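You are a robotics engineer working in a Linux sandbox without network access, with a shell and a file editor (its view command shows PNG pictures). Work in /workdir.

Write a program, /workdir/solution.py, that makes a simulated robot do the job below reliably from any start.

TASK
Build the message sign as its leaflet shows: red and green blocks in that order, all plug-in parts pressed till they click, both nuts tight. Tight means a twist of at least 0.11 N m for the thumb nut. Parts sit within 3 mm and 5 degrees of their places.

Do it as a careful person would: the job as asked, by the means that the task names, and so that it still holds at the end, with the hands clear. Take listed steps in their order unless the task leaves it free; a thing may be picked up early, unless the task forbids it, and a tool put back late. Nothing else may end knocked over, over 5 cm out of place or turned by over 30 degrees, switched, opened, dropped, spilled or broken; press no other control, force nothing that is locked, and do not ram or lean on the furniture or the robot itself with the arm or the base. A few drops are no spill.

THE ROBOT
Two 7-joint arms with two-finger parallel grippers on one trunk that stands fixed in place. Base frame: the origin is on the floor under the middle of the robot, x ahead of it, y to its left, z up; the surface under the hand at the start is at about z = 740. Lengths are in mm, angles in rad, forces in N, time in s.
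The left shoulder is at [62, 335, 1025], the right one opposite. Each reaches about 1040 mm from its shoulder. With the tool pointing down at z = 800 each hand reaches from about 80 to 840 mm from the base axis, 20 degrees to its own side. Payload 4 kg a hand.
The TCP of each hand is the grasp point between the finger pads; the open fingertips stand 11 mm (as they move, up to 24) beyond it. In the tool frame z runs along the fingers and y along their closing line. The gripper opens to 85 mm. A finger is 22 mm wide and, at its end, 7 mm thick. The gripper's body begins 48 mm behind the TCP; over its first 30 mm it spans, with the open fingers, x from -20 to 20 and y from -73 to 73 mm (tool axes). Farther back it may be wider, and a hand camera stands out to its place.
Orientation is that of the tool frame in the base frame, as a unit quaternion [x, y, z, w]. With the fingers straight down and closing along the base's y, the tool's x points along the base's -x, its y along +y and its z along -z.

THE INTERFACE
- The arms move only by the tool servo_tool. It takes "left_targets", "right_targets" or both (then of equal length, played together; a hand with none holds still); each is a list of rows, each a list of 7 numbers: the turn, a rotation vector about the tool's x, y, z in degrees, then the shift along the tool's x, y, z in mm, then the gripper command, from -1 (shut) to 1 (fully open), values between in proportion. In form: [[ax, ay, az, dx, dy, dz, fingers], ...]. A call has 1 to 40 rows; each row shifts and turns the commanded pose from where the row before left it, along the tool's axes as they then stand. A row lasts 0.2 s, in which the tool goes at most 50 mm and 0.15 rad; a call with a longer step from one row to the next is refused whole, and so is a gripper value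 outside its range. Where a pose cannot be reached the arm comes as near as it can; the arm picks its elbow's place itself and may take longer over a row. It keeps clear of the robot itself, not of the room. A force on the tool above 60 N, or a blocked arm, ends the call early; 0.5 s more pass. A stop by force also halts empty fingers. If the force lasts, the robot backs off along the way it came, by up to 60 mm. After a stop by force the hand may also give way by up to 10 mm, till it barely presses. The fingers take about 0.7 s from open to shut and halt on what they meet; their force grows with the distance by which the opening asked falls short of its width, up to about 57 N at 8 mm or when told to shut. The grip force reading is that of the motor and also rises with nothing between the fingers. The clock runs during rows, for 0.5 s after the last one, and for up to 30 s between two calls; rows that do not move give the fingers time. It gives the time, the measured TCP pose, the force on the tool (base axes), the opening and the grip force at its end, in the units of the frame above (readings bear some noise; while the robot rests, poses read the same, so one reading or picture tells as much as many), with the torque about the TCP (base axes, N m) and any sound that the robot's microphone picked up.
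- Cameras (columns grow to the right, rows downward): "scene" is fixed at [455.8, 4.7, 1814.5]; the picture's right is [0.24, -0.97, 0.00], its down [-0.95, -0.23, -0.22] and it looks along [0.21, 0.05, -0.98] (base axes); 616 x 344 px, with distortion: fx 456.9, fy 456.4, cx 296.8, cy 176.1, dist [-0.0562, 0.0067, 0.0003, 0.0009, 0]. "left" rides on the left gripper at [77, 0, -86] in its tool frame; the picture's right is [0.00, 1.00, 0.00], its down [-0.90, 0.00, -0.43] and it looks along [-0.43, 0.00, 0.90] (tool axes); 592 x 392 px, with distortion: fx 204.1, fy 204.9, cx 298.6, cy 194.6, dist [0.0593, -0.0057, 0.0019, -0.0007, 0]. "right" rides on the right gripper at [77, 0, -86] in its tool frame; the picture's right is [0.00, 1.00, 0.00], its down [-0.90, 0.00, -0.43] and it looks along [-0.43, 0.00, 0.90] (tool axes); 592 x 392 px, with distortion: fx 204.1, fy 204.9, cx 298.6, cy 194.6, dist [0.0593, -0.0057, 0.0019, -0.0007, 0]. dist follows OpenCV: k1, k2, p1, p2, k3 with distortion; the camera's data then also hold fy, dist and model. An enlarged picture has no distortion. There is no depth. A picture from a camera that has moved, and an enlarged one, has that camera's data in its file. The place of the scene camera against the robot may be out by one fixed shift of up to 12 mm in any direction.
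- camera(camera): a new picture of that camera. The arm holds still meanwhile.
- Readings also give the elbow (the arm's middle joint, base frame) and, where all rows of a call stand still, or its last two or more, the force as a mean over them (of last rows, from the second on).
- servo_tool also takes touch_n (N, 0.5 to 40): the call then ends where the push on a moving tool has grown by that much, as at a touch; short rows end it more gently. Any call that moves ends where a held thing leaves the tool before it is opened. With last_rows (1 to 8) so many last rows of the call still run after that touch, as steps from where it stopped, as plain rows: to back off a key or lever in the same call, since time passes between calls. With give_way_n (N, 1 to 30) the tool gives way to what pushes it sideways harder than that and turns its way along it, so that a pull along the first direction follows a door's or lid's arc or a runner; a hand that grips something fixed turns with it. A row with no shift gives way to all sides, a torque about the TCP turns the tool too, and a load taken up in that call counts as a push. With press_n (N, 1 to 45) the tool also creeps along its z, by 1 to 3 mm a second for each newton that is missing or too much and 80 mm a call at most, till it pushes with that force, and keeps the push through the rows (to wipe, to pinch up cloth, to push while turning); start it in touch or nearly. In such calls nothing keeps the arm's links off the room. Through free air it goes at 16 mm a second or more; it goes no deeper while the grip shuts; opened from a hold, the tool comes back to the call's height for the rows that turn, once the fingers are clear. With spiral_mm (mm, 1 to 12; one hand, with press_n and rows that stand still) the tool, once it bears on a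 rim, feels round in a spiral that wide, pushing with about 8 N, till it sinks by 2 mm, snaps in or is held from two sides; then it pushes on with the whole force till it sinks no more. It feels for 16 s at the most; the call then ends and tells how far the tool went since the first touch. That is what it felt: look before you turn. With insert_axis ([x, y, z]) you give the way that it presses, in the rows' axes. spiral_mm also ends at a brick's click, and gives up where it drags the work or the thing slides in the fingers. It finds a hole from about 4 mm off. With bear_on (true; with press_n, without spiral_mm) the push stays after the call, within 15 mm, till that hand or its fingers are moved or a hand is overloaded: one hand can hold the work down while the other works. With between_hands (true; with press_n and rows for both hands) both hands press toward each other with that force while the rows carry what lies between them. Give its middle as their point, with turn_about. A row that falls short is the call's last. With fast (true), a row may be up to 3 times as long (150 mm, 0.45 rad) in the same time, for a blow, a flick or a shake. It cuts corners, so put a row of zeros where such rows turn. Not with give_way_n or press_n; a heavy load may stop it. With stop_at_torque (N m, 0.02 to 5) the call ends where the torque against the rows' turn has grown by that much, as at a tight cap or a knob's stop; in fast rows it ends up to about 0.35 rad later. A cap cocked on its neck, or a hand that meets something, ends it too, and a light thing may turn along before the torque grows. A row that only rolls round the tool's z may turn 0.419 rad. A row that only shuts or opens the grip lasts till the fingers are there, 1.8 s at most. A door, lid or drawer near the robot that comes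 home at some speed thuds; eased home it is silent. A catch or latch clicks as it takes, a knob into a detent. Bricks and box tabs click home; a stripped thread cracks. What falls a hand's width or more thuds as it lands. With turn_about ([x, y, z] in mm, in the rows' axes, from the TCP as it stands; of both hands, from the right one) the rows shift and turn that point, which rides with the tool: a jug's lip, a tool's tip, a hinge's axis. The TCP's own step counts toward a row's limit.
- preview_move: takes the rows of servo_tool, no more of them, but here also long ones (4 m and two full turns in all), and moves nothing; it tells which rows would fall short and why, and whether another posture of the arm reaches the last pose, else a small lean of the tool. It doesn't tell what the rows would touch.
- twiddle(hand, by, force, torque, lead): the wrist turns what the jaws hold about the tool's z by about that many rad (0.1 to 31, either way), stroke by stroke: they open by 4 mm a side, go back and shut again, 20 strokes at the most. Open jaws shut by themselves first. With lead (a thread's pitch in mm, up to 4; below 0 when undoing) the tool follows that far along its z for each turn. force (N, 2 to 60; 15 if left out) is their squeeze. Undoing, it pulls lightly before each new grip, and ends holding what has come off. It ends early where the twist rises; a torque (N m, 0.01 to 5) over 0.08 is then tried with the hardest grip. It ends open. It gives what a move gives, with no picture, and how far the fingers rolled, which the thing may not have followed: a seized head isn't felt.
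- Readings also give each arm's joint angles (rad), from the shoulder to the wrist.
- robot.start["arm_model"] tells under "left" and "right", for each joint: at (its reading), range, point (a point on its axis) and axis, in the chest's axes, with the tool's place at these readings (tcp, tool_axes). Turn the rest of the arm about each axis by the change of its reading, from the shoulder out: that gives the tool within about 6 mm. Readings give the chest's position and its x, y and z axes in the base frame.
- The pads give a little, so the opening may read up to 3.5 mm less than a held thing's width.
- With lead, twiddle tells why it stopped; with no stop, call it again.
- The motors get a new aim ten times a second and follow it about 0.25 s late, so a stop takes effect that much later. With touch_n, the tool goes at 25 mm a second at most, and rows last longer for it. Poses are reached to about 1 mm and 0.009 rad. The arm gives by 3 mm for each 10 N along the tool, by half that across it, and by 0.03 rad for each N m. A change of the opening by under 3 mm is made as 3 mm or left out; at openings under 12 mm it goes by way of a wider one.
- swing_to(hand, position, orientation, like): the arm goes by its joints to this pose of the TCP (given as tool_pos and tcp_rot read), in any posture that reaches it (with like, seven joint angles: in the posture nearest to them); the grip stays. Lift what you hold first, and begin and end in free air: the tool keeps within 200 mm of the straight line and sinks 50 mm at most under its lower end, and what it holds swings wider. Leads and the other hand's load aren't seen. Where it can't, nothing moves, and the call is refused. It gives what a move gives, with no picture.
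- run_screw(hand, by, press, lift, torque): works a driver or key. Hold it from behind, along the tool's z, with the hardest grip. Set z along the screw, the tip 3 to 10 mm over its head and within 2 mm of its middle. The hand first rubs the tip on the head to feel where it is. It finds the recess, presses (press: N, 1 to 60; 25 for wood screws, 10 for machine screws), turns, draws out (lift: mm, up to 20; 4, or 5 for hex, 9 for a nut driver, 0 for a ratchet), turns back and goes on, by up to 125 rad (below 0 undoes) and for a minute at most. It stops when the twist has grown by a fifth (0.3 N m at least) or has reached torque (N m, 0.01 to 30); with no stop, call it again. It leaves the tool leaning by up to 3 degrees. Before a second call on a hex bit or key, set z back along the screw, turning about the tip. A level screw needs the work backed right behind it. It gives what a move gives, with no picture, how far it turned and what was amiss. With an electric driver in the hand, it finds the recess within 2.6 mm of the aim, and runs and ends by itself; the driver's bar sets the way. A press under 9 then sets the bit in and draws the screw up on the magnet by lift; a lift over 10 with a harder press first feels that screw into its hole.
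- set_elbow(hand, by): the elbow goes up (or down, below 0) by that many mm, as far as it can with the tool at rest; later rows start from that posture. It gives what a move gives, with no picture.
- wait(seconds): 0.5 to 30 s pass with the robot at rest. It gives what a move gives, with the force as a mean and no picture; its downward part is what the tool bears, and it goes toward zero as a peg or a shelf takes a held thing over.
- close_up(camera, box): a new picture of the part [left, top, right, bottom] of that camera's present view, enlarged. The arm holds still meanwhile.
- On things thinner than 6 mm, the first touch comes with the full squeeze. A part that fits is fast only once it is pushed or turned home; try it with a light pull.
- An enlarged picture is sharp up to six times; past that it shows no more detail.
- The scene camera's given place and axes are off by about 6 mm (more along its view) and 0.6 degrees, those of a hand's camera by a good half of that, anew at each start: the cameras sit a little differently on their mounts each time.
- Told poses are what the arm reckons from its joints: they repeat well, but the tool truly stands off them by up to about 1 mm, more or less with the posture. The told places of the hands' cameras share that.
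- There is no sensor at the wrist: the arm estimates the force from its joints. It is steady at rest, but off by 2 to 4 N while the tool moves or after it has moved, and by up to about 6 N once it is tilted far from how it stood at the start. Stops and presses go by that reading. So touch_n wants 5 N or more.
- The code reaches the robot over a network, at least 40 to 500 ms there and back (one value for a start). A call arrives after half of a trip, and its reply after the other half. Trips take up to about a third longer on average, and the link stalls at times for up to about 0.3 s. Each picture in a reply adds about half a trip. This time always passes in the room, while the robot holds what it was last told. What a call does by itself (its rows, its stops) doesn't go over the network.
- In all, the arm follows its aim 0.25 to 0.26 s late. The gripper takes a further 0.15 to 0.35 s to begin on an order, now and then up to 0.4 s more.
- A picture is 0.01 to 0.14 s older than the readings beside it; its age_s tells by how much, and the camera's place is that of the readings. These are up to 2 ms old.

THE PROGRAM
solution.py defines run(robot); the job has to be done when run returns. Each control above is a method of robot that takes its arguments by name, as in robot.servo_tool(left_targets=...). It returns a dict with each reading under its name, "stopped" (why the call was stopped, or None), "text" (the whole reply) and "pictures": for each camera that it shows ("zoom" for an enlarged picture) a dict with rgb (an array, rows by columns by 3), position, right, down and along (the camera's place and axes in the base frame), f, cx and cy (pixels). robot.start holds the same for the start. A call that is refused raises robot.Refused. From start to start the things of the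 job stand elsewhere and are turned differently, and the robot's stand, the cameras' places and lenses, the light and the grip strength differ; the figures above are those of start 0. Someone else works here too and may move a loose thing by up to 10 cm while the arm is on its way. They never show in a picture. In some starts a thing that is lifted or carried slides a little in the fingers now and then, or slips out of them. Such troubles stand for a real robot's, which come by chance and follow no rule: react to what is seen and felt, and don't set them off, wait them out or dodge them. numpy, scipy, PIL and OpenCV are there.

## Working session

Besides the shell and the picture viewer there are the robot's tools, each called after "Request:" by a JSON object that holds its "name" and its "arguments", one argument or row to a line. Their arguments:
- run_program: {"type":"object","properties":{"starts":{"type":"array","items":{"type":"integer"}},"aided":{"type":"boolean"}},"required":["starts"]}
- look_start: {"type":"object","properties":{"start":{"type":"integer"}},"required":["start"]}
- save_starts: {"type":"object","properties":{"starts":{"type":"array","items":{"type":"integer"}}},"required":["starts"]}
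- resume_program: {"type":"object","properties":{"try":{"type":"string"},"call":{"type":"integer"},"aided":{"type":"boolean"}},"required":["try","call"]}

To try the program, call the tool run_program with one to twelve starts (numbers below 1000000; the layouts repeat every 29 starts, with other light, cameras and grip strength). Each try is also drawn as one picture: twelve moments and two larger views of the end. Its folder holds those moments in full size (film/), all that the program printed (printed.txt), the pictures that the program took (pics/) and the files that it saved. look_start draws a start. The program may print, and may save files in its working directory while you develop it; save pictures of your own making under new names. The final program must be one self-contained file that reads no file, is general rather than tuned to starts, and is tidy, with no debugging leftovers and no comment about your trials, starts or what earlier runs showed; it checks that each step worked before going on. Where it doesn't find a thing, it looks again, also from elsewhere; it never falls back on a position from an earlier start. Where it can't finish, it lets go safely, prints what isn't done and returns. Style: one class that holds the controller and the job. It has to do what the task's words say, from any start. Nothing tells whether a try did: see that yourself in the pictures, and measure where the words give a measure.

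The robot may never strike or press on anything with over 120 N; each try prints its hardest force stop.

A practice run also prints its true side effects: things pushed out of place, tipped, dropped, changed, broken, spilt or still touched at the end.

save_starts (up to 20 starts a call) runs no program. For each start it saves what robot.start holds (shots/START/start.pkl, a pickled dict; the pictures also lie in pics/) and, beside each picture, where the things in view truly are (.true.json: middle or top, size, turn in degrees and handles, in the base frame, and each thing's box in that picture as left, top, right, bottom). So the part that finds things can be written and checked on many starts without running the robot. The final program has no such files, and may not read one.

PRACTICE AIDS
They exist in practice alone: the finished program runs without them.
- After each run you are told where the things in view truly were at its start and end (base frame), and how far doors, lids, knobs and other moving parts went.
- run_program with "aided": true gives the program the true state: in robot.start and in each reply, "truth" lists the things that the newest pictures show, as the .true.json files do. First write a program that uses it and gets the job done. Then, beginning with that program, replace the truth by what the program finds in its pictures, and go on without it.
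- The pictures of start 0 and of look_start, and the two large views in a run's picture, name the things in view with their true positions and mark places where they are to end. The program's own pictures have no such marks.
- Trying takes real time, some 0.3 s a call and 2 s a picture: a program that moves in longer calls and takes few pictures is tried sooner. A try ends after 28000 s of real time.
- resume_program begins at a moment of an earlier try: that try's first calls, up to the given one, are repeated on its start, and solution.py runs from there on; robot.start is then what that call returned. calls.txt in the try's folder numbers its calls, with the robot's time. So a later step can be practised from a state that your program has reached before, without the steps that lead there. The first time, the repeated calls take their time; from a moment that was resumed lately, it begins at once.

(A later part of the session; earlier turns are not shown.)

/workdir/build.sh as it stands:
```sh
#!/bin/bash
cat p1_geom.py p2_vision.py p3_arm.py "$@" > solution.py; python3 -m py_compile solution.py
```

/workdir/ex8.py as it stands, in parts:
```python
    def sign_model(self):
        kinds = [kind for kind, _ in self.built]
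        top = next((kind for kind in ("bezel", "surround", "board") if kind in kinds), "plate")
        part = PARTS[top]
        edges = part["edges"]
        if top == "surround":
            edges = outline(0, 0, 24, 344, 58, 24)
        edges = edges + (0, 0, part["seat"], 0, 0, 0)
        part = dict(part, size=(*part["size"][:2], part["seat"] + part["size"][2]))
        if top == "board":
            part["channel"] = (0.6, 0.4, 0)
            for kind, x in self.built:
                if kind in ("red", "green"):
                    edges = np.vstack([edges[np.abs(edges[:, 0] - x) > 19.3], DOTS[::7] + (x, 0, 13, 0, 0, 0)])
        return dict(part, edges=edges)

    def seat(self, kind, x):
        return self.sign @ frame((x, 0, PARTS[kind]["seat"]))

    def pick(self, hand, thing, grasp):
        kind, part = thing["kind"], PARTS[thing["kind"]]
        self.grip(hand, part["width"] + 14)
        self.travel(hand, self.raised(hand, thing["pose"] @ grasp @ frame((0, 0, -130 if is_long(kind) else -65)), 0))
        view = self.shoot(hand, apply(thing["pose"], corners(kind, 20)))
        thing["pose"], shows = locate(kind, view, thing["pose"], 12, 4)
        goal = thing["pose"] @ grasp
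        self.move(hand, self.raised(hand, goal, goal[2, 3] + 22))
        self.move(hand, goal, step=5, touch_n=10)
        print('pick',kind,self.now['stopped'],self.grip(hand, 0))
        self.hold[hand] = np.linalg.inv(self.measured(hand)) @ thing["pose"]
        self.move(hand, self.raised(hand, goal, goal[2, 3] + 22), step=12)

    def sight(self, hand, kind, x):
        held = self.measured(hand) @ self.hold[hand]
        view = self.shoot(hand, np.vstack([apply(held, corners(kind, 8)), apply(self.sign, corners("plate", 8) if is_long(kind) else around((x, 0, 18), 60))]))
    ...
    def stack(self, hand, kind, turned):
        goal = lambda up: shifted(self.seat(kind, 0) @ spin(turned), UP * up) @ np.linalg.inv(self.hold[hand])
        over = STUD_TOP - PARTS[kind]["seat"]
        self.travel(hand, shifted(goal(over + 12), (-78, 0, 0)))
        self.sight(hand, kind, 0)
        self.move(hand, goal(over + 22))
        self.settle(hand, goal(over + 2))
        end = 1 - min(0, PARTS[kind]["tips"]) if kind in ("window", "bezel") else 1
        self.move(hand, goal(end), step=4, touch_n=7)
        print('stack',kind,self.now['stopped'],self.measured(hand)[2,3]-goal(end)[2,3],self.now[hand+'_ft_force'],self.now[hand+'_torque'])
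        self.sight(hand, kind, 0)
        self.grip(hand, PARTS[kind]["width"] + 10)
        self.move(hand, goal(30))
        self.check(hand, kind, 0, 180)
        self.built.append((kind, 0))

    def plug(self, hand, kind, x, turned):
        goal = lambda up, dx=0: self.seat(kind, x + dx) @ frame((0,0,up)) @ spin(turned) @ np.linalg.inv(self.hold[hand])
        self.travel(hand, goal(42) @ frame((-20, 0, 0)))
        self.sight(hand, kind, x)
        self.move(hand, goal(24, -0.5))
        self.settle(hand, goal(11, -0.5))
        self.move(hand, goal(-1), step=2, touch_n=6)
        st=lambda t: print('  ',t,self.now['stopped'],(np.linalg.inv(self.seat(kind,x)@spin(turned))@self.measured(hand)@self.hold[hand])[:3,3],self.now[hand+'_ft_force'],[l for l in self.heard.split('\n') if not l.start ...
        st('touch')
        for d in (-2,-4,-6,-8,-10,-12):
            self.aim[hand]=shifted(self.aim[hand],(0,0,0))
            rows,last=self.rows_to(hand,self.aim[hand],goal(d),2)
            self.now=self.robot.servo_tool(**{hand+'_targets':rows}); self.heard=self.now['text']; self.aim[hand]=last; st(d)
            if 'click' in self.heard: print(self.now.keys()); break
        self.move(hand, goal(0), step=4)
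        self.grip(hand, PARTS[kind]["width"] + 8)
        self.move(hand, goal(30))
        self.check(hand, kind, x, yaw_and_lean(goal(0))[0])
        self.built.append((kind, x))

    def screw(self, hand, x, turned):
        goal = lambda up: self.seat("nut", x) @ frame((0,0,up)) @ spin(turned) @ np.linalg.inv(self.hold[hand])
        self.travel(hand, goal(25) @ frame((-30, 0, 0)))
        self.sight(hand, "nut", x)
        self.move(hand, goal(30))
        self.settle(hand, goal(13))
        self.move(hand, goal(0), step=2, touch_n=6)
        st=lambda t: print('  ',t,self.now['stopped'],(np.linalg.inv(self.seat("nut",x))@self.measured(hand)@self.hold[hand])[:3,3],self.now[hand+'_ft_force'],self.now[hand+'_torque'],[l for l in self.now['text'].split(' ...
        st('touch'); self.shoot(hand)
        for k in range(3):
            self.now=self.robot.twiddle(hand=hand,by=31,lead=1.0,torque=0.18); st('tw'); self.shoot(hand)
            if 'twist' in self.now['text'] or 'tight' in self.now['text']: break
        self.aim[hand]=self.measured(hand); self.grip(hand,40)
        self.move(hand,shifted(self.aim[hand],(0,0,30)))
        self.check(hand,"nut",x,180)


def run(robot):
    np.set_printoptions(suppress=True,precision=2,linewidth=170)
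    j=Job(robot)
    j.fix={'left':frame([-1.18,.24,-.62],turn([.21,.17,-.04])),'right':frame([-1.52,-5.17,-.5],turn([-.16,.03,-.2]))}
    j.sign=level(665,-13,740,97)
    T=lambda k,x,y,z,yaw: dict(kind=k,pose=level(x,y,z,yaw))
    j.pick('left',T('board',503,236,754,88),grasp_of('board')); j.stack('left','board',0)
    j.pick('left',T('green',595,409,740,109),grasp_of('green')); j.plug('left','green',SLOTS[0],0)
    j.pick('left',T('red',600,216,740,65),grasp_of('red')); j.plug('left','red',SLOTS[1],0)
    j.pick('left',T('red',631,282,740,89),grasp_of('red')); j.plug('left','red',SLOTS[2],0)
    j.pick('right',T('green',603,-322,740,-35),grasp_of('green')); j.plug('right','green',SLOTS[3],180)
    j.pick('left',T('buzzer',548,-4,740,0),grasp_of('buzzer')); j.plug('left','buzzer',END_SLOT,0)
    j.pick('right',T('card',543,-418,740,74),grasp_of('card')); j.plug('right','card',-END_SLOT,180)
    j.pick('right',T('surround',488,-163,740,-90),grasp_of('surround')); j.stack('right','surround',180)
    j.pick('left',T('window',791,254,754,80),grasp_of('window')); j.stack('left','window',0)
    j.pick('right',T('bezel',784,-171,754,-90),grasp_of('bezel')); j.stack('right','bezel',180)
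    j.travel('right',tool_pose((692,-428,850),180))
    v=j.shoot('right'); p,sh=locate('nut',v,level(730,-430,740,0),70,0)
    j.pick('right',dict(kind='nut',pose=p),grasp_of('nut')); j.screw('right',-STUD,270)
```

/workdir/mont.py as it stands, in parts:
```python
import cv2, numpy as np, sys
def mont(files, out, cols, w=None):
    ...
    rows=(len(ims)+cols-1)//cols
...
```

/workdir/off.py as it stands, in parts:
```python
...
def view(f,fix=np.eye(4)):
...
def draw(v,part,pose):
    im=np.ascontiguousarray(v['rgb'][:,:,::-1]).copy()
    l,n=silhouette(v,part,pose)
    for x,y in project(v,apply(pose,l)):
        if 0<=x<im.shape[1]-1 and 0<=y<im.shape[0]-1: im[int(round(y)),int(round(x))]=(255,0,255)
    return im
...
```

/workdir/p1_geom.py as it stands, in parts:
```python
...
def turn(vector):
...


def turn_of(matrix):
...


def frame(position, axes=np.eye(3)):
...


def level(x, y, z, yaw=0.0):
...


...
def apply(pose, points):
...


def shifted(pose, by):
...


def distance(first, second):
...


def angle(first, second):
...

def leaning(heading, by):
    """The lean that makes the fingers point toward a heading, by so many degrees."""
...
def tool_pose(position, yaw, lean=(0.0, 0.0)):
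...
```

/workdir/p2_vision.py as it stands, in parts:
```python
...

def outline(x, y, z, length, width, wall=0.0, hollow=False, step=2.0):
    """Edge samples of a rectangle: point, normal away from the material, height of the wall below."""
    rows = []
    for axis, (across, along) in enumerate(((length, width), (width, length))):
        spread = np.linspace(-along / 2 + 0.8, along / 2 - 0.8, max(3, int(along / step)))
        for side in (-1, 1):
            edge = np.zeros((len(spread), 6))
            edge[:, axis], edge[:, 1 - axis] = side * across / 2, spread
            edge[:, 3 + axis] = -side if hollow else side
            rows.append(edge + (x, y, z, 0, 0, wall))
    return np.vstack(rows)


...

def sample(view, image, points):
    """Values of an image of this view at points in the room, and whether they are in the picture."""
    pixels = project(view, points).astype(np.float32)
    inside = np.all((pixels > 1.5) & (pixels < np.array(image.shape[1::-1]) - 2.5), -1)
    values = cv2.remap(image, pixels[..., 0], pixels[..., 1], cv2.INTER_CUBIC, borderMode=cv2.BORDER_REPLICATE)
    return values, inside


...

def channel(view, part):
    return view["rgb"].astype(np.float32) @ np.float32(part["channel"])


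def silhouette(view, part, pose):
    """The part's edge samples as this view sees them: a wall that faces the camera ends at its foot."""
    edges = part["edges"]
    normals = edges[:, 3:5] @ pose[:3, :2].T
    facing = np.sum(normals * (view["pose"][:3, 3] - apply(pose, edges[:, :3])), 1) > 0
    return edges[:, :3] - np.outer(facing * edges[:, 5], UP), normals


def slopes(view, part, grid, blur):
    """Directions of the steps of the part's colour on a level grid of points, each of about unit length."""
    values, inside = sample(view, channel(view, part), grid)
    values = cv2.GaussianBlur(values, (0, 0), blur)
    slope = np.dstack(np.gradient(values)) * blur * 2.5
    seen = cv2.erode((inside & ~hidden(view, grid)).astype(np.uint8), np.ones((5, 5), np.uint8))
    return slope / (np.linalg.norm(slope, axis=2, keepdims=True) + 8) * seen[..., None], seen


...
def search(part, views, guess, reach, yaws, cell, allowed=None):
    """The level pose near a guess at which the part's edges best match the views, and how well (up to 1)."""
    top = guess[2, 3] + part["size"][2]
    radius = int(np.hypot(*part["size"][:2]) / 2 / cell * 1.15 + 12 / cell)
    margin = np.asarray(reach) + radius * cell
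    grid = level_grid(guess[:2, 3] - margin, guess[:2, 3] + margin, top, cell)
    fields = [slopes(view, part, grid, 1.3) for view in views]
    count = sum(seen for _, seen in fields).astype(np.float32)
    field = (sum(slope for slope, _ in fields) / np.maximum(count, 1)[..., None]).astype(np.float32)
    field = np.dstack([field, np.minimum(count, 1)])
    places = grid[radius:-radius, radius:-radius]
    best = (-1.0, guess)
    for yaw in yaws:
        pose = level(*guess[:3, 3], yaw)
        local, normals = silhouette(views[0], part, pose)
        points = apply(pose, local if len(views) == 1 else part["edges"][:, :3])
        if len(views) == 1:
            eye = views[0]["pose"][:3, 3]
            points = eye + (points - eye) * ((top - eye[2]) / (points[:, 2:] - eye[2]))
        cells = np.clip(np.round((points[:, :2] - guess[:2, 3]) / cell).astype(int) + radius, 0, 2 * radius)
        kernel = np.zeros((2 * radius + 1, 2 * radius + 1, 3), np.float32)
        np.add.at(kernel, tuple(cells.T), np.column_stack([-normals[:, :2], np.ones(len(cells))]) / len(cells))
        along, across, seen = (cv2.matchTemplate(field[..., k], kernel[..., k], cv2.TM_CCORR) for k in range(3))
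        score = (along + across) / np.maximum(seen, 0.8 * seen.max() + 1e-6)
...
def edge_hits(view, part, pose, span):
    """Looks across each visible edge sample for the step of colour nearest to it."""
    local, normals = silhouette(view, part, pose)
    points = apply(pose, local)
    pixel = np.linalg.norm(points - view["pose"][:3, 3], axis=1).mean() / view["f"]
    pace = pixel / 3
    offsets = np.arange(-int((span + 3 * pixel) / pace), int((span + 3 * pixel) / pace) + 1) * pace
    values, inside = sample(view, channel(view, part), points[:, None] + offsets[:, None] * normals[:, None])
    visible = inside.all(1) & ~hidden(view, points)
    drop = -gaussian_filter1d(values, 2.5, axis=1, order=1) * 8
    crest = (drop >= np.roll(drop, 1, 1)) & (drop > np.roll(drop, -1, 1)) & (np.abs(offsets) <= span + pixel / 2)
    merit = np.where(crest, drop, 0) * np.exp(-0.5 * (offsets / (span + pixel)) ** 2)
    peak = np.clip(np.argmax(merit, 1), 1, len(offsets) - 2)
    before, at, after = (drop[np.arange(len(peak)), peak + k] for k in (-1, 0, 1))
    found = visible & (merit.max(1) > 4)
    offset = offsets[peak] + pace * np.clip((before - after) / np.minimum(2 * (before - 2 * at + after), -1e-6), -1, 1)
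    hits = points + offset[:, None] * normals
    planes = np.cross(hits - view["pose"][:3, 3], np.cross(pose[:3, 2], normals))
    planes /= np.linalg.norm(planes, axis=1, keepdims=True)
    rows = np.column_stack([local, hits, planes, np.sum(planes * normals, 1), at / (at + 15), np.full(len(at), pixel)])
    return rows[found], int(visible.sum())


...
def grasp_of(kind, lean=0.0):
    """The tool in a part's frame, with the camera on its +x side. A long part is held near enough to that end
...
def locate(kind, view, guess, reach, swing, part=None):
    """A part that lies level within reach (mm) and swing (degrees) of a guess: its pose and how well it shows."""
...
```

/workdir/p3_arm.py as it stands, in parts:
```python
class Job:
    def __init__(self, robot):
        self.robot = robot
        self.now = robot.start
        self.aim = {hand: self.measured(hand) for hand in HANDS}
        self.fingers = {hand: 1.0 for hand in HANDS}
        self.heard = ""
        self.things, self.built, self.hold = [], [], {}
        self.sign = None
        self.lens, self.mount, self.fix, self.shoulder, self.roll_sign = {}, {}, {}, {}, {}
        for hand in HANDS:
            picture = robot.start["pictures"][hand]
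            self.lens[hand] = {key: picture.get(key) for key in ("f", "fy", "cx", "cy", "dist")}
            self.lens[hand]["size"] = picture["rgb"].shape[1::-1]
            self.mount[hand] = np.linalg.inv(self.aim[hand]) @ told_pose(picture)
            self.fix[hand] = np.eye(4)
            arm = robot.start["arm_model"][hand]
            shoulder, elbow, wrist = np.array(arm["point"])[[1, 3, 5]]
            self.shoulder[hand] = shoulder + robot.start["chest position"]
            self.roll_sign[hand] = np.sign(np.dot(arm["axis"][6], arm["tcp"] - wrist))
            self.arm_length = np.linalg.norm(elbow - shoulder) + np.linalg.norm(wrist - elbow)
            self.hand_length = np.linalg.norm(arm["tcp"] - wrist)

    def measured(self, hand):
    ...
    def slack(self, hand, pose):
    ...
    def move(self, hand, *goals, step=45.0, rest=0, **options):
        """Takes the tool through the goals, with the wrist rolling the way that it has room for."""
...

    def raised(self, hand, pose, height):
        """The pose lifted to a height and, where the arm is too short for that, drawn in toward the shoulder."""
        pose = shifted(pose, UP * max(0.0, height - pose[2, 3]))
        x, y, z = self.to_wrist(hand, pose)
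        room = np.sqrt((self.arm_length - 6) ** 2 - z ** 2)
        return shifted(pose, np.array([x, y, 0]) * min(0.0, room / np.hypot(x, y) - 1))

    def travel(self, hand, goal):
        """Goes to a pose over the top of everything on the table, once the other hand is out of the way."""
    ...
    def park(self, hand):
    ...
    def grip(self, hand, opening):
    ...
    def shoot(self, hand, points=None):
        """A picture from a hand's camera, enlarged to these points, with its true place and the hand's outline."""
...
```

View /workdir/tmp/m.png

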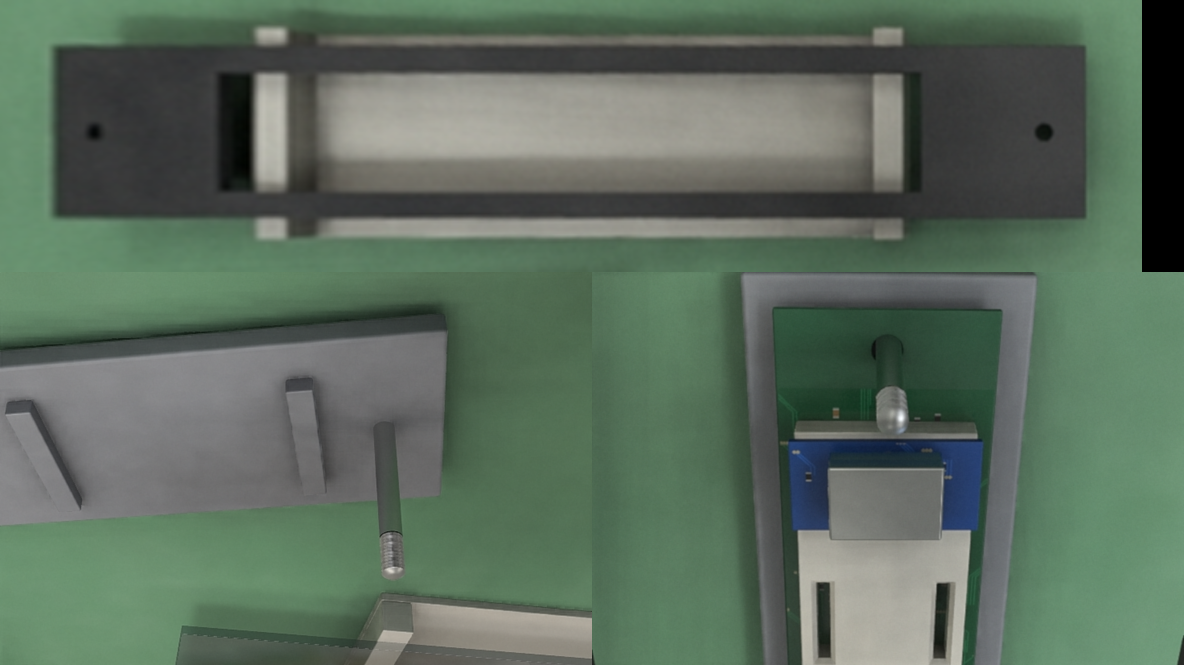

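```bash
cd /workdir; cat > tmp/a.py <<'E'
import sys; sys.path.insert(0,'/workdir')
exec(open('/workdir/off.py').read())
FL=frame([-1.18,.24,-.62],turn([.21,.17,-.04])); FR=frame([-1.52,-5.17,-.5],turn([-.16,.03,-.2]))
def prof(name,v,pose,axis,off,lo,hi,step=0.5):
    t=np.arange(lo,hi,step); P=np.zeros((9,len(t),3)); P[...,axis]=t; P[...,1-axis]=off+np.linspace(-4,4,9)[:,None]
    val,ins=sample(v,v['rgb'].astype(np.float32),apply(pose,P)); val=val.mean(0)
    print(name,'eye',apply(np.linalg.inv(pose),v['pose'][:3,3]).round()); print(' '.join(f'{a:.1f}:{r:.0f},{g:.0f},{b:.0f}' for a,(r,g,b) in zip(t,val)))
v=view('runs/011_start0/pics/014_zoom.png',FL); p=level(665.6,-12.8,748,96.7)
prof('near',v,p,1,120,26,36); prof('far',v,p,1,120,-32,-26); prof('end',v,p,0,-10,169,177)
E
python3 tmp/a.py
```

```text
near eye [152.  80. 159.]
26.0:108,107,106 26.5:107,106,106 27.0:106,105,105 27.5:107,106,106 28.0:109,109,108 28.5:99,100,99 29.0:70,72,71 29.5:40,45,43 30.0:30,37,33 30.5:34,43,37 31.0:39,50,41 31.5:40,53,41 32.0:40,54,41 32.5:41,55,42 33.0:43,58,44 33.5:45,60,46 34.0:47,63,48 34.5:49,65,50 35.0:51,68,52 35.5:52,70,53
far eye [152.  80. 159.]
-32.0:92,122,94 -31.5:90,120,92 -31.0:89,118,90 -30.5:88,116,89 -30.0:87,115,89 -29.5:87,113,88 -29.0:85,107,86 -28.5:89,105,90 -28.0:106,116,107 -27.5:126,130,126 -27.0:132,133,133 -26.5:131,131,131
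end eye [152.  80. 159.]
169.0:137,137,139 169.5:137,137,139 170.0:137,137,138 170.5:137,137,138 171.0:135,137,136 171.5:121,128,122 172.0:92,109,95 172.5:82,107,86 173.0:85,114,88 173.5:83,113,87 174.0:86,116,89 174.5:88,119,92 175.0:91,123,95 175.5:93,125,96 176.0:93,126,97 176.5:95,129,99
```

```bash
cd /workdir; python3 - <<'E'
s=open('p2_vision.py').read()
a=s.index('def outline('); b=s.index('def sample(')
s=s[:a]+'''def outline(x, y, z, length, width, wall=0.0, hollow=False, steps=(1.0, 3.0)):
    """Edge samples of a rectangle: point, normal away from the material, height of the wall below."""
    rows = []
    for axis, (across, along) in enumerate(((length, width), (width, length))):
        spread = np.linspace(-along / 2 + 0.8, along / 2 - 0.8, int(along / steps[axis]))
        for side in (-1, 1):
            edge = np.zeros((len(spread), 6))
            edge[:, axis], edge[:, 1 - axis] = side * across / 2, spread
            edge[:, 3 + axis] = -side if hollow else side
            rows.append(edge + (x, y, z, 0, 0, wall))
    return np.vstack(rows)


def circle(x, y, z, radius, wall=0.0, hollow=False, count=24):
    bearing = (np.arange(count) + 0.5) * 2 * np.pi / count
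    spokes = np.stack([np.cos(bearing), np.sin(bearing)], 1)
    return np.column_stack([spokes * radius + (x, y), np.full(count, z), -spokes if hollow else spokes,
                            np.full(count, wall)])


def edges_in(mix, *groups):
    """Edge samples together with the mix of red, green and blue in which their material is the brighter side."""
    rows = np.vstack(groups)
    return np.column_stack([rows, np.tile(mix, (len(rows), 1))])


STUD, STUD_TOP = 158.0, 48.0
SLOTS = 38.6 * (2.5 - np.arange(6))
END_SLOT = 132.0
DOTS = [circle(4.673 * (i - 3.5), 4.673 * (j - 3.5), 14, 1.93, count=8) for i in range(8) for j in range(8)]

# A part's frame has its origin in the middle of its underside, and the jaws close along its y.
# width: between the jaws; tips: height of the fingertips on it; seat: height of its underside in the sign;
# period: the turn after which it looks the same from above (0: any).
PARTS = {
    "plate": dict(size=(344, 58, 8), width=58, tips=2, seat=0, period=180,
                  edges=edges_in((0, -0.55, 1), outline(0, 0, 8, 344, 58))),
    "board": dict(size=(332, 44, 8), width=44, tips=-2.5, seat=12, period=360, edges=edges_in(
        (1, 0, 0), outline(0, 0, 8, 286, 36), circle(END_SLOT, 0, 6.9, 3.2, hollow=True),
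        *[outline(x, y, 6.9, 20.4, 2.9, hollow=True) for x in SLOTS for y in (-12.9, 12.9)],
        *[outline(-END_SLOT, y, 6.9, 12.4, 2.9, hollow=True) for y in (-12.9, 12.9)])),
    "surround": dict(size=(344, 58, 24), width=58, tips=6, seat=8, period=180, edges=edges_in(
        (1, 0, -1), outline(0, 0, 24, 344, 58, 24), outline(0, 0, 24, 292, 50, 24, hollow=True))),
    "window": dict(size=(344, 58, 3), width=58, tips=-3, seat=32, period=180, edges=edges_in(
        (0, -1, 0), outline(0, 0, 3, 344, 58), *[circle(x, 0, 3, 2.95, hollow=True) for x in (-STUD, STUD)])),
    "bezel": dict(size=(344, 58, 5), width=58, tips=-2, seat=35, period=180, edges=edges_in(
        (0.25, -1, 0.25), outline(0, 0, 5, 344, 58, 5), outline(0, 0, 5, 220, 39.2, 5, True, (99, 3)))),
    "red": dict(size=(38, 38, 14), width=38, tips=3.5, seat=15, period=90, edges=edges_in((1, -1, 0), *DOTS)),
    "green": dict(size=(38, 38, 14), width=38, tips=3.5, seat=15, period=90, edges=edges_in((-1, 1, 0), *DOTS)),
    "card": dict(size=(20, 38, 14), width=21.6, tips=7.7, seat=15, period=180, edges=np.vstack([
        edges_in((-0.5, -0.5, 1), outline(0, 0, 6.6, 20, 38, steps=(1, 1))),
        edges_in((1, 0, 0), outline(0, 0, 14, 15.4, 21.6, steps=(1, 1)))])),
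    "buzzer": dict(size=(18, 18, 15), width=18, tips=6.5, seat=15, period=0, edges=edges_in(
        (0, -1, 0), circle(0, 0, 14.5, 8.95, 9.5, count=48), circle(0, 0, 15, 1.5, hollow=True, count=32))),
    "nut": dict(size=(22, 22, 15), width=21.5, tips=4, seat=40, period=0,
                edges=edges_in((1, 0, -1), circle(0, 0, 14.3, 10.6, 14, count=64))),
}


'''+s[b:]
s=s.replace('''def channel(view, part):
    return view["rgb"].astype(np.float32) @ np.float32(part["channel"])


''','')
s=s.replace('def silhouette(view, part, pose):','def silhouette(view, edges, pose):').replace('''    edges = part["edges"]
    normals''','    normals')
s=s.replace('def slopes(view, part, grid, blur):','def slopes(view, mix, grid, blur):').replace('values, inside = sample(view, channel(view, part), grid)','values, inside = sample(view, np.float32(view["rgb"] @ mix), grid)').replace("steps of the part's colour","steps in a mix of colours")
s=s.replace('''    fields = [slopes(view, part, grid, 1.3) for view in views]''','''    mix = part["edges"][0, 6:]
    edges = part["edges"][np.all(part["edges"][:, 6:] == mix, 1)]
    fields = [slopes(view, mix, grid, 1.3) for view in views]''')
s=s.replace('silhouette(views[0], part, pose)','silhouette(views[0], edges, pose)').replace('else part["edges"][:, :3])','else edges[:, :3])')
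s=s.replace('silhouette(view, part, pose)','silhouette(view, part["edges"], pose)')
s=s.replace('''    values, inside = sample(view, channel(view, part), points[:, None] + offsets[:, None] * normals[:, None])
''','''    colours, inside = sample(view, np.float32(view["rgb"]), points[:, None] + offsets[:, None] * normals[:, None])
    values = np.einsum("ijk,ik->ij", colours, part["edges"][:, 6:])
''')
open('p2_vision.py','w').write(s)
s=open('off.py').read().replace('silhouette(v,part,pose)','silhouette(v,part["edges"],pose)'); open('off.py','w').write(s)

s=open('p3_arm.py').read()
a=s.index('        self.heard = ""\n        for first'); b=s.index('    def raised(')
s=s[:a]+'''        start, self.heard = self.aim[hand], ""
        for first in range(0, len(rows), 40):
            self.now = self.robot.servo_tool(**{hand + "_targets": rows[first:first + 40]}, **options)
            self.heard += self.now["text"]
            if self.now["stopped"]:
                break
        actual, stopped = self.measured(hand), self.now["stopped"] or ""
        arrived = not stopped and distance(last, actual) < 4 and angle(last, actual) < 1.5
        if not arrived and not options: print('SHORT', hand, stopped, (actual-last)[:3,3], angle(last, actual), self.slack(hand,last), notes(self.heard)) #DBG
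        if "row's line" in stopped or "press_n" in options and "now the measured one" not in self.heard:
            way = last[:3, 3] - start[:3, 3] if stopped else last[:3, 2]
            self.aim[hand] = shifted(last, way * (way @ (actual - last)[:3, 3]) / (way @ way))
        else:
            self.aim[hand] = last if arrived else actual
        return arrived

'''+s[b:]
open('p3_arm.py','w').write(s)
open('p1_geom.py','a').write('''def notes(text): return [l[:150] for l in text.split('\\n') if not l.startswith(('left','right','chest','clock'))] #DBG

''')

s=open('ex8.py').read()
a=s.index('    def sign_model'); b=s.index('    def seat(')
s='''    def sign_model(self):
        """The edges that the sign shows as it now stands."""
        kinds = [kind for kind, _ in self.built]
        top = next((kind for kind in ("bezel", "surround", "board") if kind in kinds), "plate")
        part = PARTS[top]
        edges = edges_in((1, 0, -1), outline(0, 0, 24, 344, 58, 24)) if top == "surround" else part["edges"]
        edges = edges + part["seat"] * np.eye(9)[2]
        for kind, x in self.built:
            if top == "board" and kind != "board":
                own = PARTS[kind]["edges"][::7] + (x, 0, PARTS[kind]["seat"], *[0] * 6)
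                edges = np.vstack([edges[np.abs(edges[:, 0] - x) > PARTS[kind]["size"][0] / 2], own])
        return dict(part, edges=edges, size=(*part["size"][:2], part["seat"] + part["size"][2]))

'''+s[b:]
a=s.index('        for d in (-2'); b=s.index('        self.grip(hand, PARTS[kind]["width"] + 8)')
s=s[:a]+'''        for f in (15,25,35,45):
            self.move(hand,rest=6,press_n=f); st(f)
            if 'snap' in self.heard: break
        self.move(hand,rest=6,press_n=2); st('off')
'''+s[b:]
s=s.replace("st=lambda t: print('  ',t,self.now['stopped'],","st=lambda t: print('  ',t,").replace("""[l for l in self.heard.split('\\n') if not l.startswith(('left','right','chest','clock'))]""","notes(self.heard)").replace("""[l for l in self.now['text'].split('\\n') if not l.startswith(('left','right','chest'))]""","notes(self.now['text'])")
s=s.replace("print('stack',kind,self.now['stopped'],","print('stack',kind,bool(self.now['stopped']),")
s=s.replace("""        self.hold[hand] = np.linalg.inv(self.measured(hand)) @ thing["pose"]
""","""        self.hold[hand] = np.linalg.inv(self.measured(hand)) @ thing["pose"]
        if self.now[hand+'_finger_gap']<5:
            self.grip(hand,60); self.travel(hand,shifted(goal,(0,0,200))); v=self.shoot(hand); thing['pose']=locate(kind,v,thing['pose'],110,15)[0]
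            return self.pick(hand,thing,grasp)
""")
s=s.replace("""    j.pick('left',T('window',791,254,754,80),grasp_of('window')); j.stack('left','window',0)
""","""    h='left'; j.grip(h,85)
    hook=lambda x,z: (lambda R: frame(np.array([x,254,z])-R[:3,2]*11+R[:3,0]*11,R[:3,:3]))(tool_pose((0,0,0),170,leaning(-10,25)))
    j.travel(h,hook(838,770)); j.shoot(h); j.move(h,hook(838,735),step=3,touch_n=5); print('hook',j.measured(h)[2,3]-hook(838,740)[2,3])
    j.move(h,hook(838,741.2)); j.shoot(h); j.move(h,shifted(hook(838,741.2),(-45,8,0)),step=5); print(j.now[h+'_ft_force']); j.shoot(h); j.move(h,shifted(hook(838,780),(-40,8,0))); j.shoot(h)
    j.pick('left',T('window',757,260,754,80),grasp_of('window')); j.stack('left','window',0)
""")
open('ex8.py','w').write(s)
E
./build.sh ex8.py
```

```text
(no output)
```

Request:
{"name": "run_program", "arguments": {
  "starts": [0],
  "aided": true
}}

```text
start 0: the program ran to its end; ended at 528 s after 309 calls; force stops 0; side effects: none; picture: runs/012_start0/film.png
truly, at the start (base frame, mm): sign back plate middle [665.0, -13.0, 764.0], turned -83.0 degrees; driver board middle [503.0, 236.0, 758.0], turned -92.0 degrees; sign surround middle [488.0, -163.0, 752.0], turned -90.0 degrees; sign window middle [791.0, 254.0, 755.0], turned -100.0 degrees; sign bezel middle [784.0, -171.0, 756.0], turned -90.0 degrees; green dot matrix block middle [595.0, 409.0, 747.0], turned 109.0 degrees; red dot matrix block middle [676.0, 381.0, 747.0], turned -37.0 degrees; red dot matrix block middle [570.0, -224.0, 747.0], turned -148.0 degrees; green dot matrix block middle [603.0, -322.0, 747.0], turned -35.0 degrees; red dot matrix block middle [600.0, 216.0, 747.0], turned -115.0 degrees;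 red dot matrix block middle [631.0, 282.0, 747.0], turned -91.0 degrees; controller card middle [543.0, -418.0, 747.0], turned 74.0 degrees; buzzer middle [548.0, -4.0, 748.0], turned 95.0 degrees; thumb nut middle [854.0, -69.0, 747.0], turned 180.0 degrees; thumb nut middle [692.0, -428.0, 747.0], turned -108.0 degrees; parts rest middle [503.0, 236.0, 747.0], turned -92.0 degrees
truly, at the end (base frame, mm): sign back plate middle [665.0, -13.0, 764.0], turned -84.0 degrees; driver board middle [665.0, -13.0, 756.0], turned -83.0 degrees; sign surround middle [666.0, -13.0, 760.0], turned -84.0 degrees; sign window middle [665.0, -13.0, 774.0], turned -83.0 degrees; sign bezel middle [721.0, -8.0, 761.0], turned -83.0 degrees; green dot matrix block middle [654.0, 84.0, 762.0], turned 97.0 degrees; red dot matrix block middle [676.0, 381.0, 747.0], turned -37.0 degrees; red dot matrix block middle [570.0, -224.0, 747.0], turned -148.0 degrees; green dot matrix block middle [668.0, -32.0, 763.0], turned -83.0 degrees; red dot matrix block middle [659.0, 45.0, 762.0], turned -83.0 degrees; red dot matrix block middle [663.0, 6.0, 762.0], turned -83.0 degrees; controller card middle [681.0, -144.0, 766.0], turned -84.0 degrees; buzzer middle [650.0, 118.0, 762.0], turned -168.0 degrees; thumb nut middle [854.0, -69.0, 747.0], turned 180.0 degrees; thumb nut middle [687.0, -131.0, 786.0], turned 112.0 degrees; buzzer holder middle [690.0, -270.0, 745.0], turned -90.0 degrees
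sign 1.0 [666.11 -12.6  739.5 ] 96.62 [0.21 0.38 0.61 0.1  0.1  0.16]
   settle [-1.92  1.17  0.09] [ 0.13  0.09 -0.14]
   settle [-1.92  0.77  0.09] [ 0.28  0.43 -0.22]
   settle [-0.82  0.47  0.89] [0.21 0.18 0.03]
stack window False 0.18840813207043539 [1.6, -3.3, 0.9] [0.25, -0.09, 0.04]
 held 0.92 [-0.27 -0.08  0.18] [ 0.02  0.48 -0.08] [0.38 0.41 1.21 0.68 0.66 0.2 ]
 sign 0.0 [666.11 -12.6  739.5 ] 96.62 [2.  2.  0.7 0.1 0.1 0.3]
SHORT left  [-18.37   9.54  -1.15] 0.22615838636821592 -19.768973152879084 []
 CHECK window 0.91 [0.25 0.89 0.57] [ 0.09  0.17 -0.13] [0.77 0.13 0.21 0.42 0.35 0.16]
  locate bezel 0.74 0.97 [ 785.3 -170.9  754. ] -90.04
pick bezel None 58.0
 held 0.7 [-0.47  0.81  0.06] [0.06 0.1  0.28] [0.26 0.35 1.11 0.68 0.61 0.18]
 sign 1.0 [666.66 -13.2  739.46] 96.54 [0.23 0.47 0.56 0.1  0.1  0.19]
   settle [ 1.84 -1.44 -1.55] [-0.1  -0.31 -0.29]
   settle [ 1.54 -2.24 -1.05] [-0.04 -0.06 -0.22]
   settle [ 2.34 -2.64 -0.45] [-0.36 -0.08 -0.22]
stack bezel True 10.25150074256726 [0.7, -0.1, 0.7] [-0.09, 0.12, 0.03]
 held 0.73 [ 0.06  0.35 -0.11] [ 0.06 -0.12 -0.24] [0.21 0.3  0.94 0.67 0.5  0.15]
 sign 0.0 [666.66 -13.2  739.46] 96.54 [2.  2.  0.7 0.1 0.1 0.3]
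SHORT right  [-4.91 -6.25 -1.09] 0.4740913256190609 -9.712790882345303 []
 CHECK bezel 0.23 [ 0.72 -1.11 -1.21] [-0.14 -0.87 -0.48] [1.67 0.94 1.57 1.63 1.04 0.62]
  locate nut 0.84 0.59 [ 692.9 -427.4  740. ] -0.0
  locate nut 0.84 0.78 [ 692.7 -427.7  739.9] -0.0
pick nut None 21.3
 held 1.0 [-1.73  1.16 -0.81] [-0.22 -0.43  0.  ] [0.69 0.18 0.75 0.97 2.58 0.01]
 sign 0.53 [668.02 -12.16 739.34] 96.59 [0.17 0.54 0.68 0.1  0.1  0.17]
   settle [ 0.1   1.2  -0.77] [-0.18 -0.24  0.06]
   settle [0.5  1.4  0.43] [-0.07 -0.12 -0.05]
   settle [0.5  1.1  0.93] [-0.05 -0.35  0.4 ]
   touch [ 0.74 -0.4   8.32] [1.1, 0.6, 1.5] [-0.15, 0.23, 0.1] ["stopped in row 6 (right hand): the force on the tool changed by as much as was asked; the commanded pose now lies on the row's line, as far along as t"]
   tw [-0.03 -0.6   6.11] [0.6, 0.0, 1.1] [0.04, 0.14, 0.19] ['fingers rolled: 2.967', 'strokes: 2', 'stopped: the grip shut on nothing']
   tw [ 0.06 -0.61  6.11] [0.5, -0.1, 1.1] [0.07, 0.15, 0.19] ['fingers rolled: 0.0', 'strokes: 0', 'stopped: the jaws are shut, and hold nothing']
   tw [ 0.06 -0.61  6.11] [0.6, 0.0, 1.0] [0.06, 0.15, 0.2] ['fingers rolled: 0.0', 'strokes: 0', 'stopped: the jaws are shut, and hold nothing']
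 CHECK nut 0.0 [-0.  0.  0.] [-0.  0.  0.] [2. 2. 2. 2. 2. 2.]
```

```bash
cd /workdir; sed -e 's/stopped in row [0-9]* ([a-z]* hand): the force on the tool changed by as much as was asked.*/TOUCH/g' runs/012_start0/printed.txt | head -108 | cut -c1-190
```

```text
  locate board 0.9 1.0 [502.4 236.3 753.9] 88.4
pick board None 44.0
 held 0.98 [-0.1   0.19 -0.13] [-0.04  0.19  0.05] [0.18 0.18 0.62 0.67 0.53 0.11]
 sign 0.97 [665.57 -13.15 740.  ] 96.98 [0.29 0.74 0.68 0.1  0.1  0.26]
stack board False -0.3426981623343863 [0.6, -0.4, -1.4] [0.19, 0.08, 0.0]
 held 0.98 [0.   0.07 0.11] [-0.03  0.09 -0.05] [0.17 0.18 0.57 0.67 0.52 0.11]
 sign 0.94 [665.91 -13.23 740.01] 96.9 [0.27 0.52 0.66 0.1  0.1  0.22]
SHORT left  [-10.77   6.29  -0.11] 0.3826794611372251 -14.662617149653329 []
 CHECK board 0.97 [ 0.05  0.26 -0.7 ] [-0.02 -0.17 -0.21] [0.23 0.13 0.2  0.53 0.18 0.09]
  locate green 0.84 1.0 [595.3 409.1 740. ] 109.01
pick green None 38.1
 held 1.0 [-0.14  0.45 -0.12] [ 0.25  0.15 -0.06] [0.21 0.06 0.23 0.24 0.24 0.12]
 sign 0.99 [665.82 -12.99 739.78] 96.74 [0.12 0.18 0.52 0.1  0.1  0.1 ]
   touch [ 0.14 -0.11  1.12] [-0.9, -0.5, 4.2] []
   15 [-0.   -0.44  0.92] [-4.8, 1.5, 15.2] []
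   25 [ 0.38 -0.32 -0.08] [-9.5, 3.7, 24.9] ['heard: snap']
   off [ 0.46 -0.25  0.02] [-0.8, -0.5, 1.3] []
 CHECK green 1.0 [ 0.18 -0.16 -0.24] [ 0.08  0.09 -0.14] [0.16 0.06 0.22 0.25 0.25 0.09]
  locate red 0.85 1.0 [600.1 215.6 739.7] 64.58
pick red None 38.1
 held 1.0 [-0.24  0.45  0.04] [-0.12  0.23 -0.04] [0.21 0.06 0.22 0.23 0.24 0.12]
 sign 1.0 [665.86 -12.67 739.81] 96.58 [0.12 0.12 0.42 0.1  0.1  0.09]
   settle [0.14 0.02 0.14] [-0.05 -0.33  0.24]
   touch [-0.57  0.02  1.24] [-1.1, -1.4, 3.1] []
   15 [-0.61 -0.01  1.04] [-6.2, 0.4, 16.1] []
   25 [-0.72 -0.1   1.04] [-9.5, 1.9, 24.6] []
   35 [-0.7  -0.18  0.94] [-13.9, 4.1, 34.5] []
   45 [-0.36  0.08 -0.26] [-18.3, 6.4, 44.7] ['heard: snap']
   off [-0.31  0.29 -0.16] [-0.4, -1.3, 1.0] []
 CHECK red 1.0 [-0.18 -0.02 -0.32] [0.07 0.1  0.02] [0.16 0.06 0.22 0.25 0.25 0.09]
  locate red 0.87 1.0 [631.3 282.3 739.9] 88.74
pick red None 38.1
 held 1.0 [0.02 0.78 0.01] [ 0.16  0.06 -0.17] [0.21 0.06 0.22 0.23 0.23 0.12]
 sign 1.0 [665.91 -13.04 739.83] 96.57 [0.11 0.07 0.38 0.1  0.1  0.07]
   touch [0.01 0.17 0.99] [0.3, -1.1, 0.6] ["TOUCH
   15 [-0.34 -0.27  0.79] [-6.1, 2.4, 14.7] []
   25 [-0.25 -0.04 -0.11] [-9.6, 4.2, 24.6] ['heard: snap']
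   off [-0.2   0.1  -0.11] [-0.3, -0.6, 2.3] []
 CHECK red 1.0 [-0.09 -0.22 -0.35] [0.07 0.06 0.  ] [0.15 0.06 0.21 0.25 0.25 0.09]
  locate green 0.82 1.0 [ 603.1 -321.9  739.9] -34.76
pick green None 38.1
 held 1.0 [-0.78  0.57  0.15] [ 0.1   0.28 -0.2 ] [0.24 0.06 0.23 0.24 0.24 0.13]
 sign 0.97 [666.68 -13.89 739.85] 96.59 [0.19 0.09 0.37 0.1  0.1  0.11]
   settle [ 2.27 -0.49  1.99] [ 0.31 -0.21 -0.  ]
   settle [1.77 0.71 2.09] [ 0.23 -0.29 -0.16]
   settle [ 1.77 -0.19  1.29] [ 0.05  0.02 -0.16]
   touch [1.08 1.47 4.89] [0.7, -0.5, 0.9] ["TOUCH
   15 [0.97 1.72 4.79] [-5.4, -3.7, 15.8] []
   25 [0.97 1.72 4.79] [-9.6, -5.5, 25.5] []
   35 [0.88 1.83 4.79] [-13.5, -7.5, 35.0] []
   45 [0.78 1.84 4.79] [-15.8, -9.0, 45.0] []
   off [0.7  1.72 4.79] [0.7, -0.3, 1.4] []
 CHECK green 1.0 [ 0.5  -0.35  0.98] [-0.1  -0.2   0.13] [0.16 0.06 0.22 0.24 0.23 0.09]
  locate buzzer 0.82 0.99 [548.1  -4.3 740.2] -0.0
pick buzzer None 17.9
 held 0.97 [0.19 0.49 0.67] [ 0.13 -1.31 -0.  ] [0.53 0.2  0.63 0.8  1.05 0.01]
 sign 1.0 [666.29 -13.01 739.64] 96.58 [0.21 0.41 0.48 0.1  0.1  0.18]
   settle [-0.63 -0.16 -1.16] [0.01 0.38 0.15]
   settle [-0.53 -0.16 -1.16] [ 0.26  0.31 -0.1 ]
   settle [-0.53  0.44 -0.76] [-0.14  0.21  0.15]
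   touch [0.24 1.02 2.04] [-0.8, -0.9, 1.0] ["TOUCH
   15 [-0.25  0.28  1.74] [-4.5, 1.1, 14.8] []
   25 [-0.02  0.46  0.54] [-8.3, 3.0, 23.9] ['heard: snap']
   off [0.08 0.45 0.54] [-0.5, -0.4, 2.3] []
 CHECK buzzer 1.0 [0.46 0.67 0.87] [-0.02 -1.47  0.  ] [0.31 0.13 0.56 0.58 0.69 2.  ]
  locate card 0.71 0.85 [ 543.2 -417.6  739.7] 74.45
pick card None 22.1
 held 0.67 [ 0.69 -0.26  0.41] [-0.   -1.93 -0.08] [0.73 0.22 0.92 0.8  1.02 0.63]
 sign 0.99 [666.13 -13.67 739.57] 96.63 [0.23 0.3  0.48 0.1  0.1  0.15]
   settle [ 2.31 -0.9  -0.43] [-0.23 -0.27 -0.17]
   settle [ 2.11 -1.   -0.53] [ 0.17 -0.17 -0.17]
   settle [ 2.71 -1.2   0.17] [ 0.03 -0.5  -0.1 ]
   touch [2.15 2.12 5.17] [0.8, 0.2, 1.0] ["TOUCH
   15 [2.08 2.34 5.17] [-5.1, -1.4, 15.4] []
   25 [2.02 2.39 5.07] [-8.7, -3.5, 23.9] []
   35 [1.86 2.46 4.98] [-13.5, -4.4, 35.2] []
   45 [1.41 2.45 4.78] [-18.0, -5.7, 45.1] []
   off [1.47 2.3  4.77] [0.9, 0.4, 1.4] []
 CHECK card 0.84 [ 0.09 -0.33  3.71] [ 2.5  -0.9  -0.74] [0.34 0.06 0.65 0.36 0.6  0.23]
  locate surround 0.85 0.64 [ 488.4 -162.9  740.1] -89.81
pick surround None 58.0
 held 1.0 [-0.46  2.05  0.29] [0.08 0.27 0.12] [0.22 0.21 0.76 0.51 0.41 0.12]
 sign 0.74 [666.76 -13.61 739.69] 96.63 [0.33 0.48 0.58 0.1  0.1  0.25]
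   settle [ 1.88 -1.39 -0.34] [-0.1  -0.32 -0.16]
   settle [ 2.68 -0.69 -0.24] [-0.28 -0.16 -0.16]
   settle [ 2.78 -0.89 -0.14] [0.04 0.02 0.01]
stack surround True 24.761186712789254 [-1.2, 2.0, 1.1] [-0.11, -0.04, 0.08]
 held 1.0 [-0.14  0.13  0.13] [ 0.09  0.11 -0.08] [0.21 0.16 0.64 0.51 0.36 0.1 ]
 sign 0.0 [666.76 -13.61 739.69] 96.63 [2.  2.  0.7 0.1 0.1 0.3]
 CHECK surround 0.68 [ 0.77  0.36 -0.47] [-0.22 -0.29 -0.19] [0.63 0.17 0.21 0.32 0.31 0.15]
hook -0.018186536550729215
[1.0, -1.4, 0.9]
  locate window 0.72 0.91 [754.2 261.  753.8] 80.13
pick window None 58.0
 held 1.0 [-0.32  0.89  0.33] [0.08 0.32 0.37] [0.37 0.39 1.22 0.68 0.57 0.16]
 sign 1.0 [666.11 -12.6  739.5 ] 96.62 [0.21 0.38 0.61 0.1  0.1  0.16]
   settle [-1.92  1.17  0.09] [ 0.13  0.09 -0.14]
   settle [-1.92  0.77  0.09] [ 0.28  0.43 -0.22]
   settle [-0.82  0.47  0.89] [0.21 0.18 0.03]
stack window False 0.18840813207043539 [1.6, -3.3, 0.9] [0.25, -0.09, 0.04]
 held 0.92 [-0.27 -0.08  0.18] [ 0.02  0.48 -0.08] [0.38 0.41 1.21 0.68 0.66 0.2 ]
 sign 0.0 [666.11 -12.6  739.5 ] 96.62 [2.  2.  0.7 0.1 0.1 0.3]
SHORT left  [-18.37   9.54  -1.15] 0.22615838636821592 -19.768973152879084 []
 CHECK window 0.91 [0.25 0.89 0.57] [ 0.09  0.17 -0.13] [0.77 0.13 0.21 0.42 0.35 0.16]
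  locate bezel 0.74 0.97 [ 785.3 -170.9  754. ] -90.04
pick bezel None 58.0
 held 0.7 [-0.47  0.81  0.06] [0.06 0.1  0.28] [0.26 0.35 1.11 0.68 0.61 0.18]
 sign 1.0 [666.66 -13.2  739.46] 96.54 [0.23 0.47 0.56 0.1  0.1  0.19]
```

```bash
cd /workdir; cat > ex9.py <<'E'
def run(robot):
    np.set_printoptions(suppress=True,precision=2,linewidth=170)
    j=Job(robot); h='right'; j.park('left')
    A=tool_pose((600,-330,850),145); B=tool_pose((650,0,850),90)
    def err():
        a=j.measured(h); g=j.aim[h]; return np.r_[a[:3,3]-g[:3,3],turn_of(a[:3,:3]@g[:3,:3].T)]
    def probe(t):
        e0=err(); j.move(h,B); e1=err(); j.move(h,A); print(f'{t:10s}',e0,e1,err())
    def sw(like=False):
        t=j.now['clock']
        j.now=robot.swing_to(hand=h,position=A[:3,3].tolist(),orientation=Rotation.from_matrix(A[:3,:3]).as_quat().tolist(),like=j.now[h+'_joint angles']); j.aim[h]=A; print(round(j.now['clock']-t,1),notes(j.now['text']))
    j.move(h,A); probe('start'); probe('again')
    for k in range(2):
        j.move(h,shifted(A,(0,0,-20)),step=5,touch_n=10); probe('touch_n'); sw(); probe('swing')
        j.grip(h,40+20*k); probe('grip'); j.grip(h,0); probe('shut'); j.grip(h,85); probe('open')
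    j.park(h); h='left'; print(j.now['left_joint angles'],j.now['left_elbow'])
    P=tool_pose((430,520,1000),-90); t=j.now['clock']
    j.now=robot.swing_to(hand=h,position=P[:3,3].tolist(),orientation=Rotation.from_matrix(P[:3,:3]).as_quat().tolist(),like=[-0.45,0.3,0,1.6,0,1.2,-1.1]); j.aim[h]=P
    print(round(j.now['clock']-t,1),notes(j.now['text']),j.now['left_joint angles'],j.now['left_elbow'],err())
E
./build.sh ex9.py
```

```text
(no output)
```

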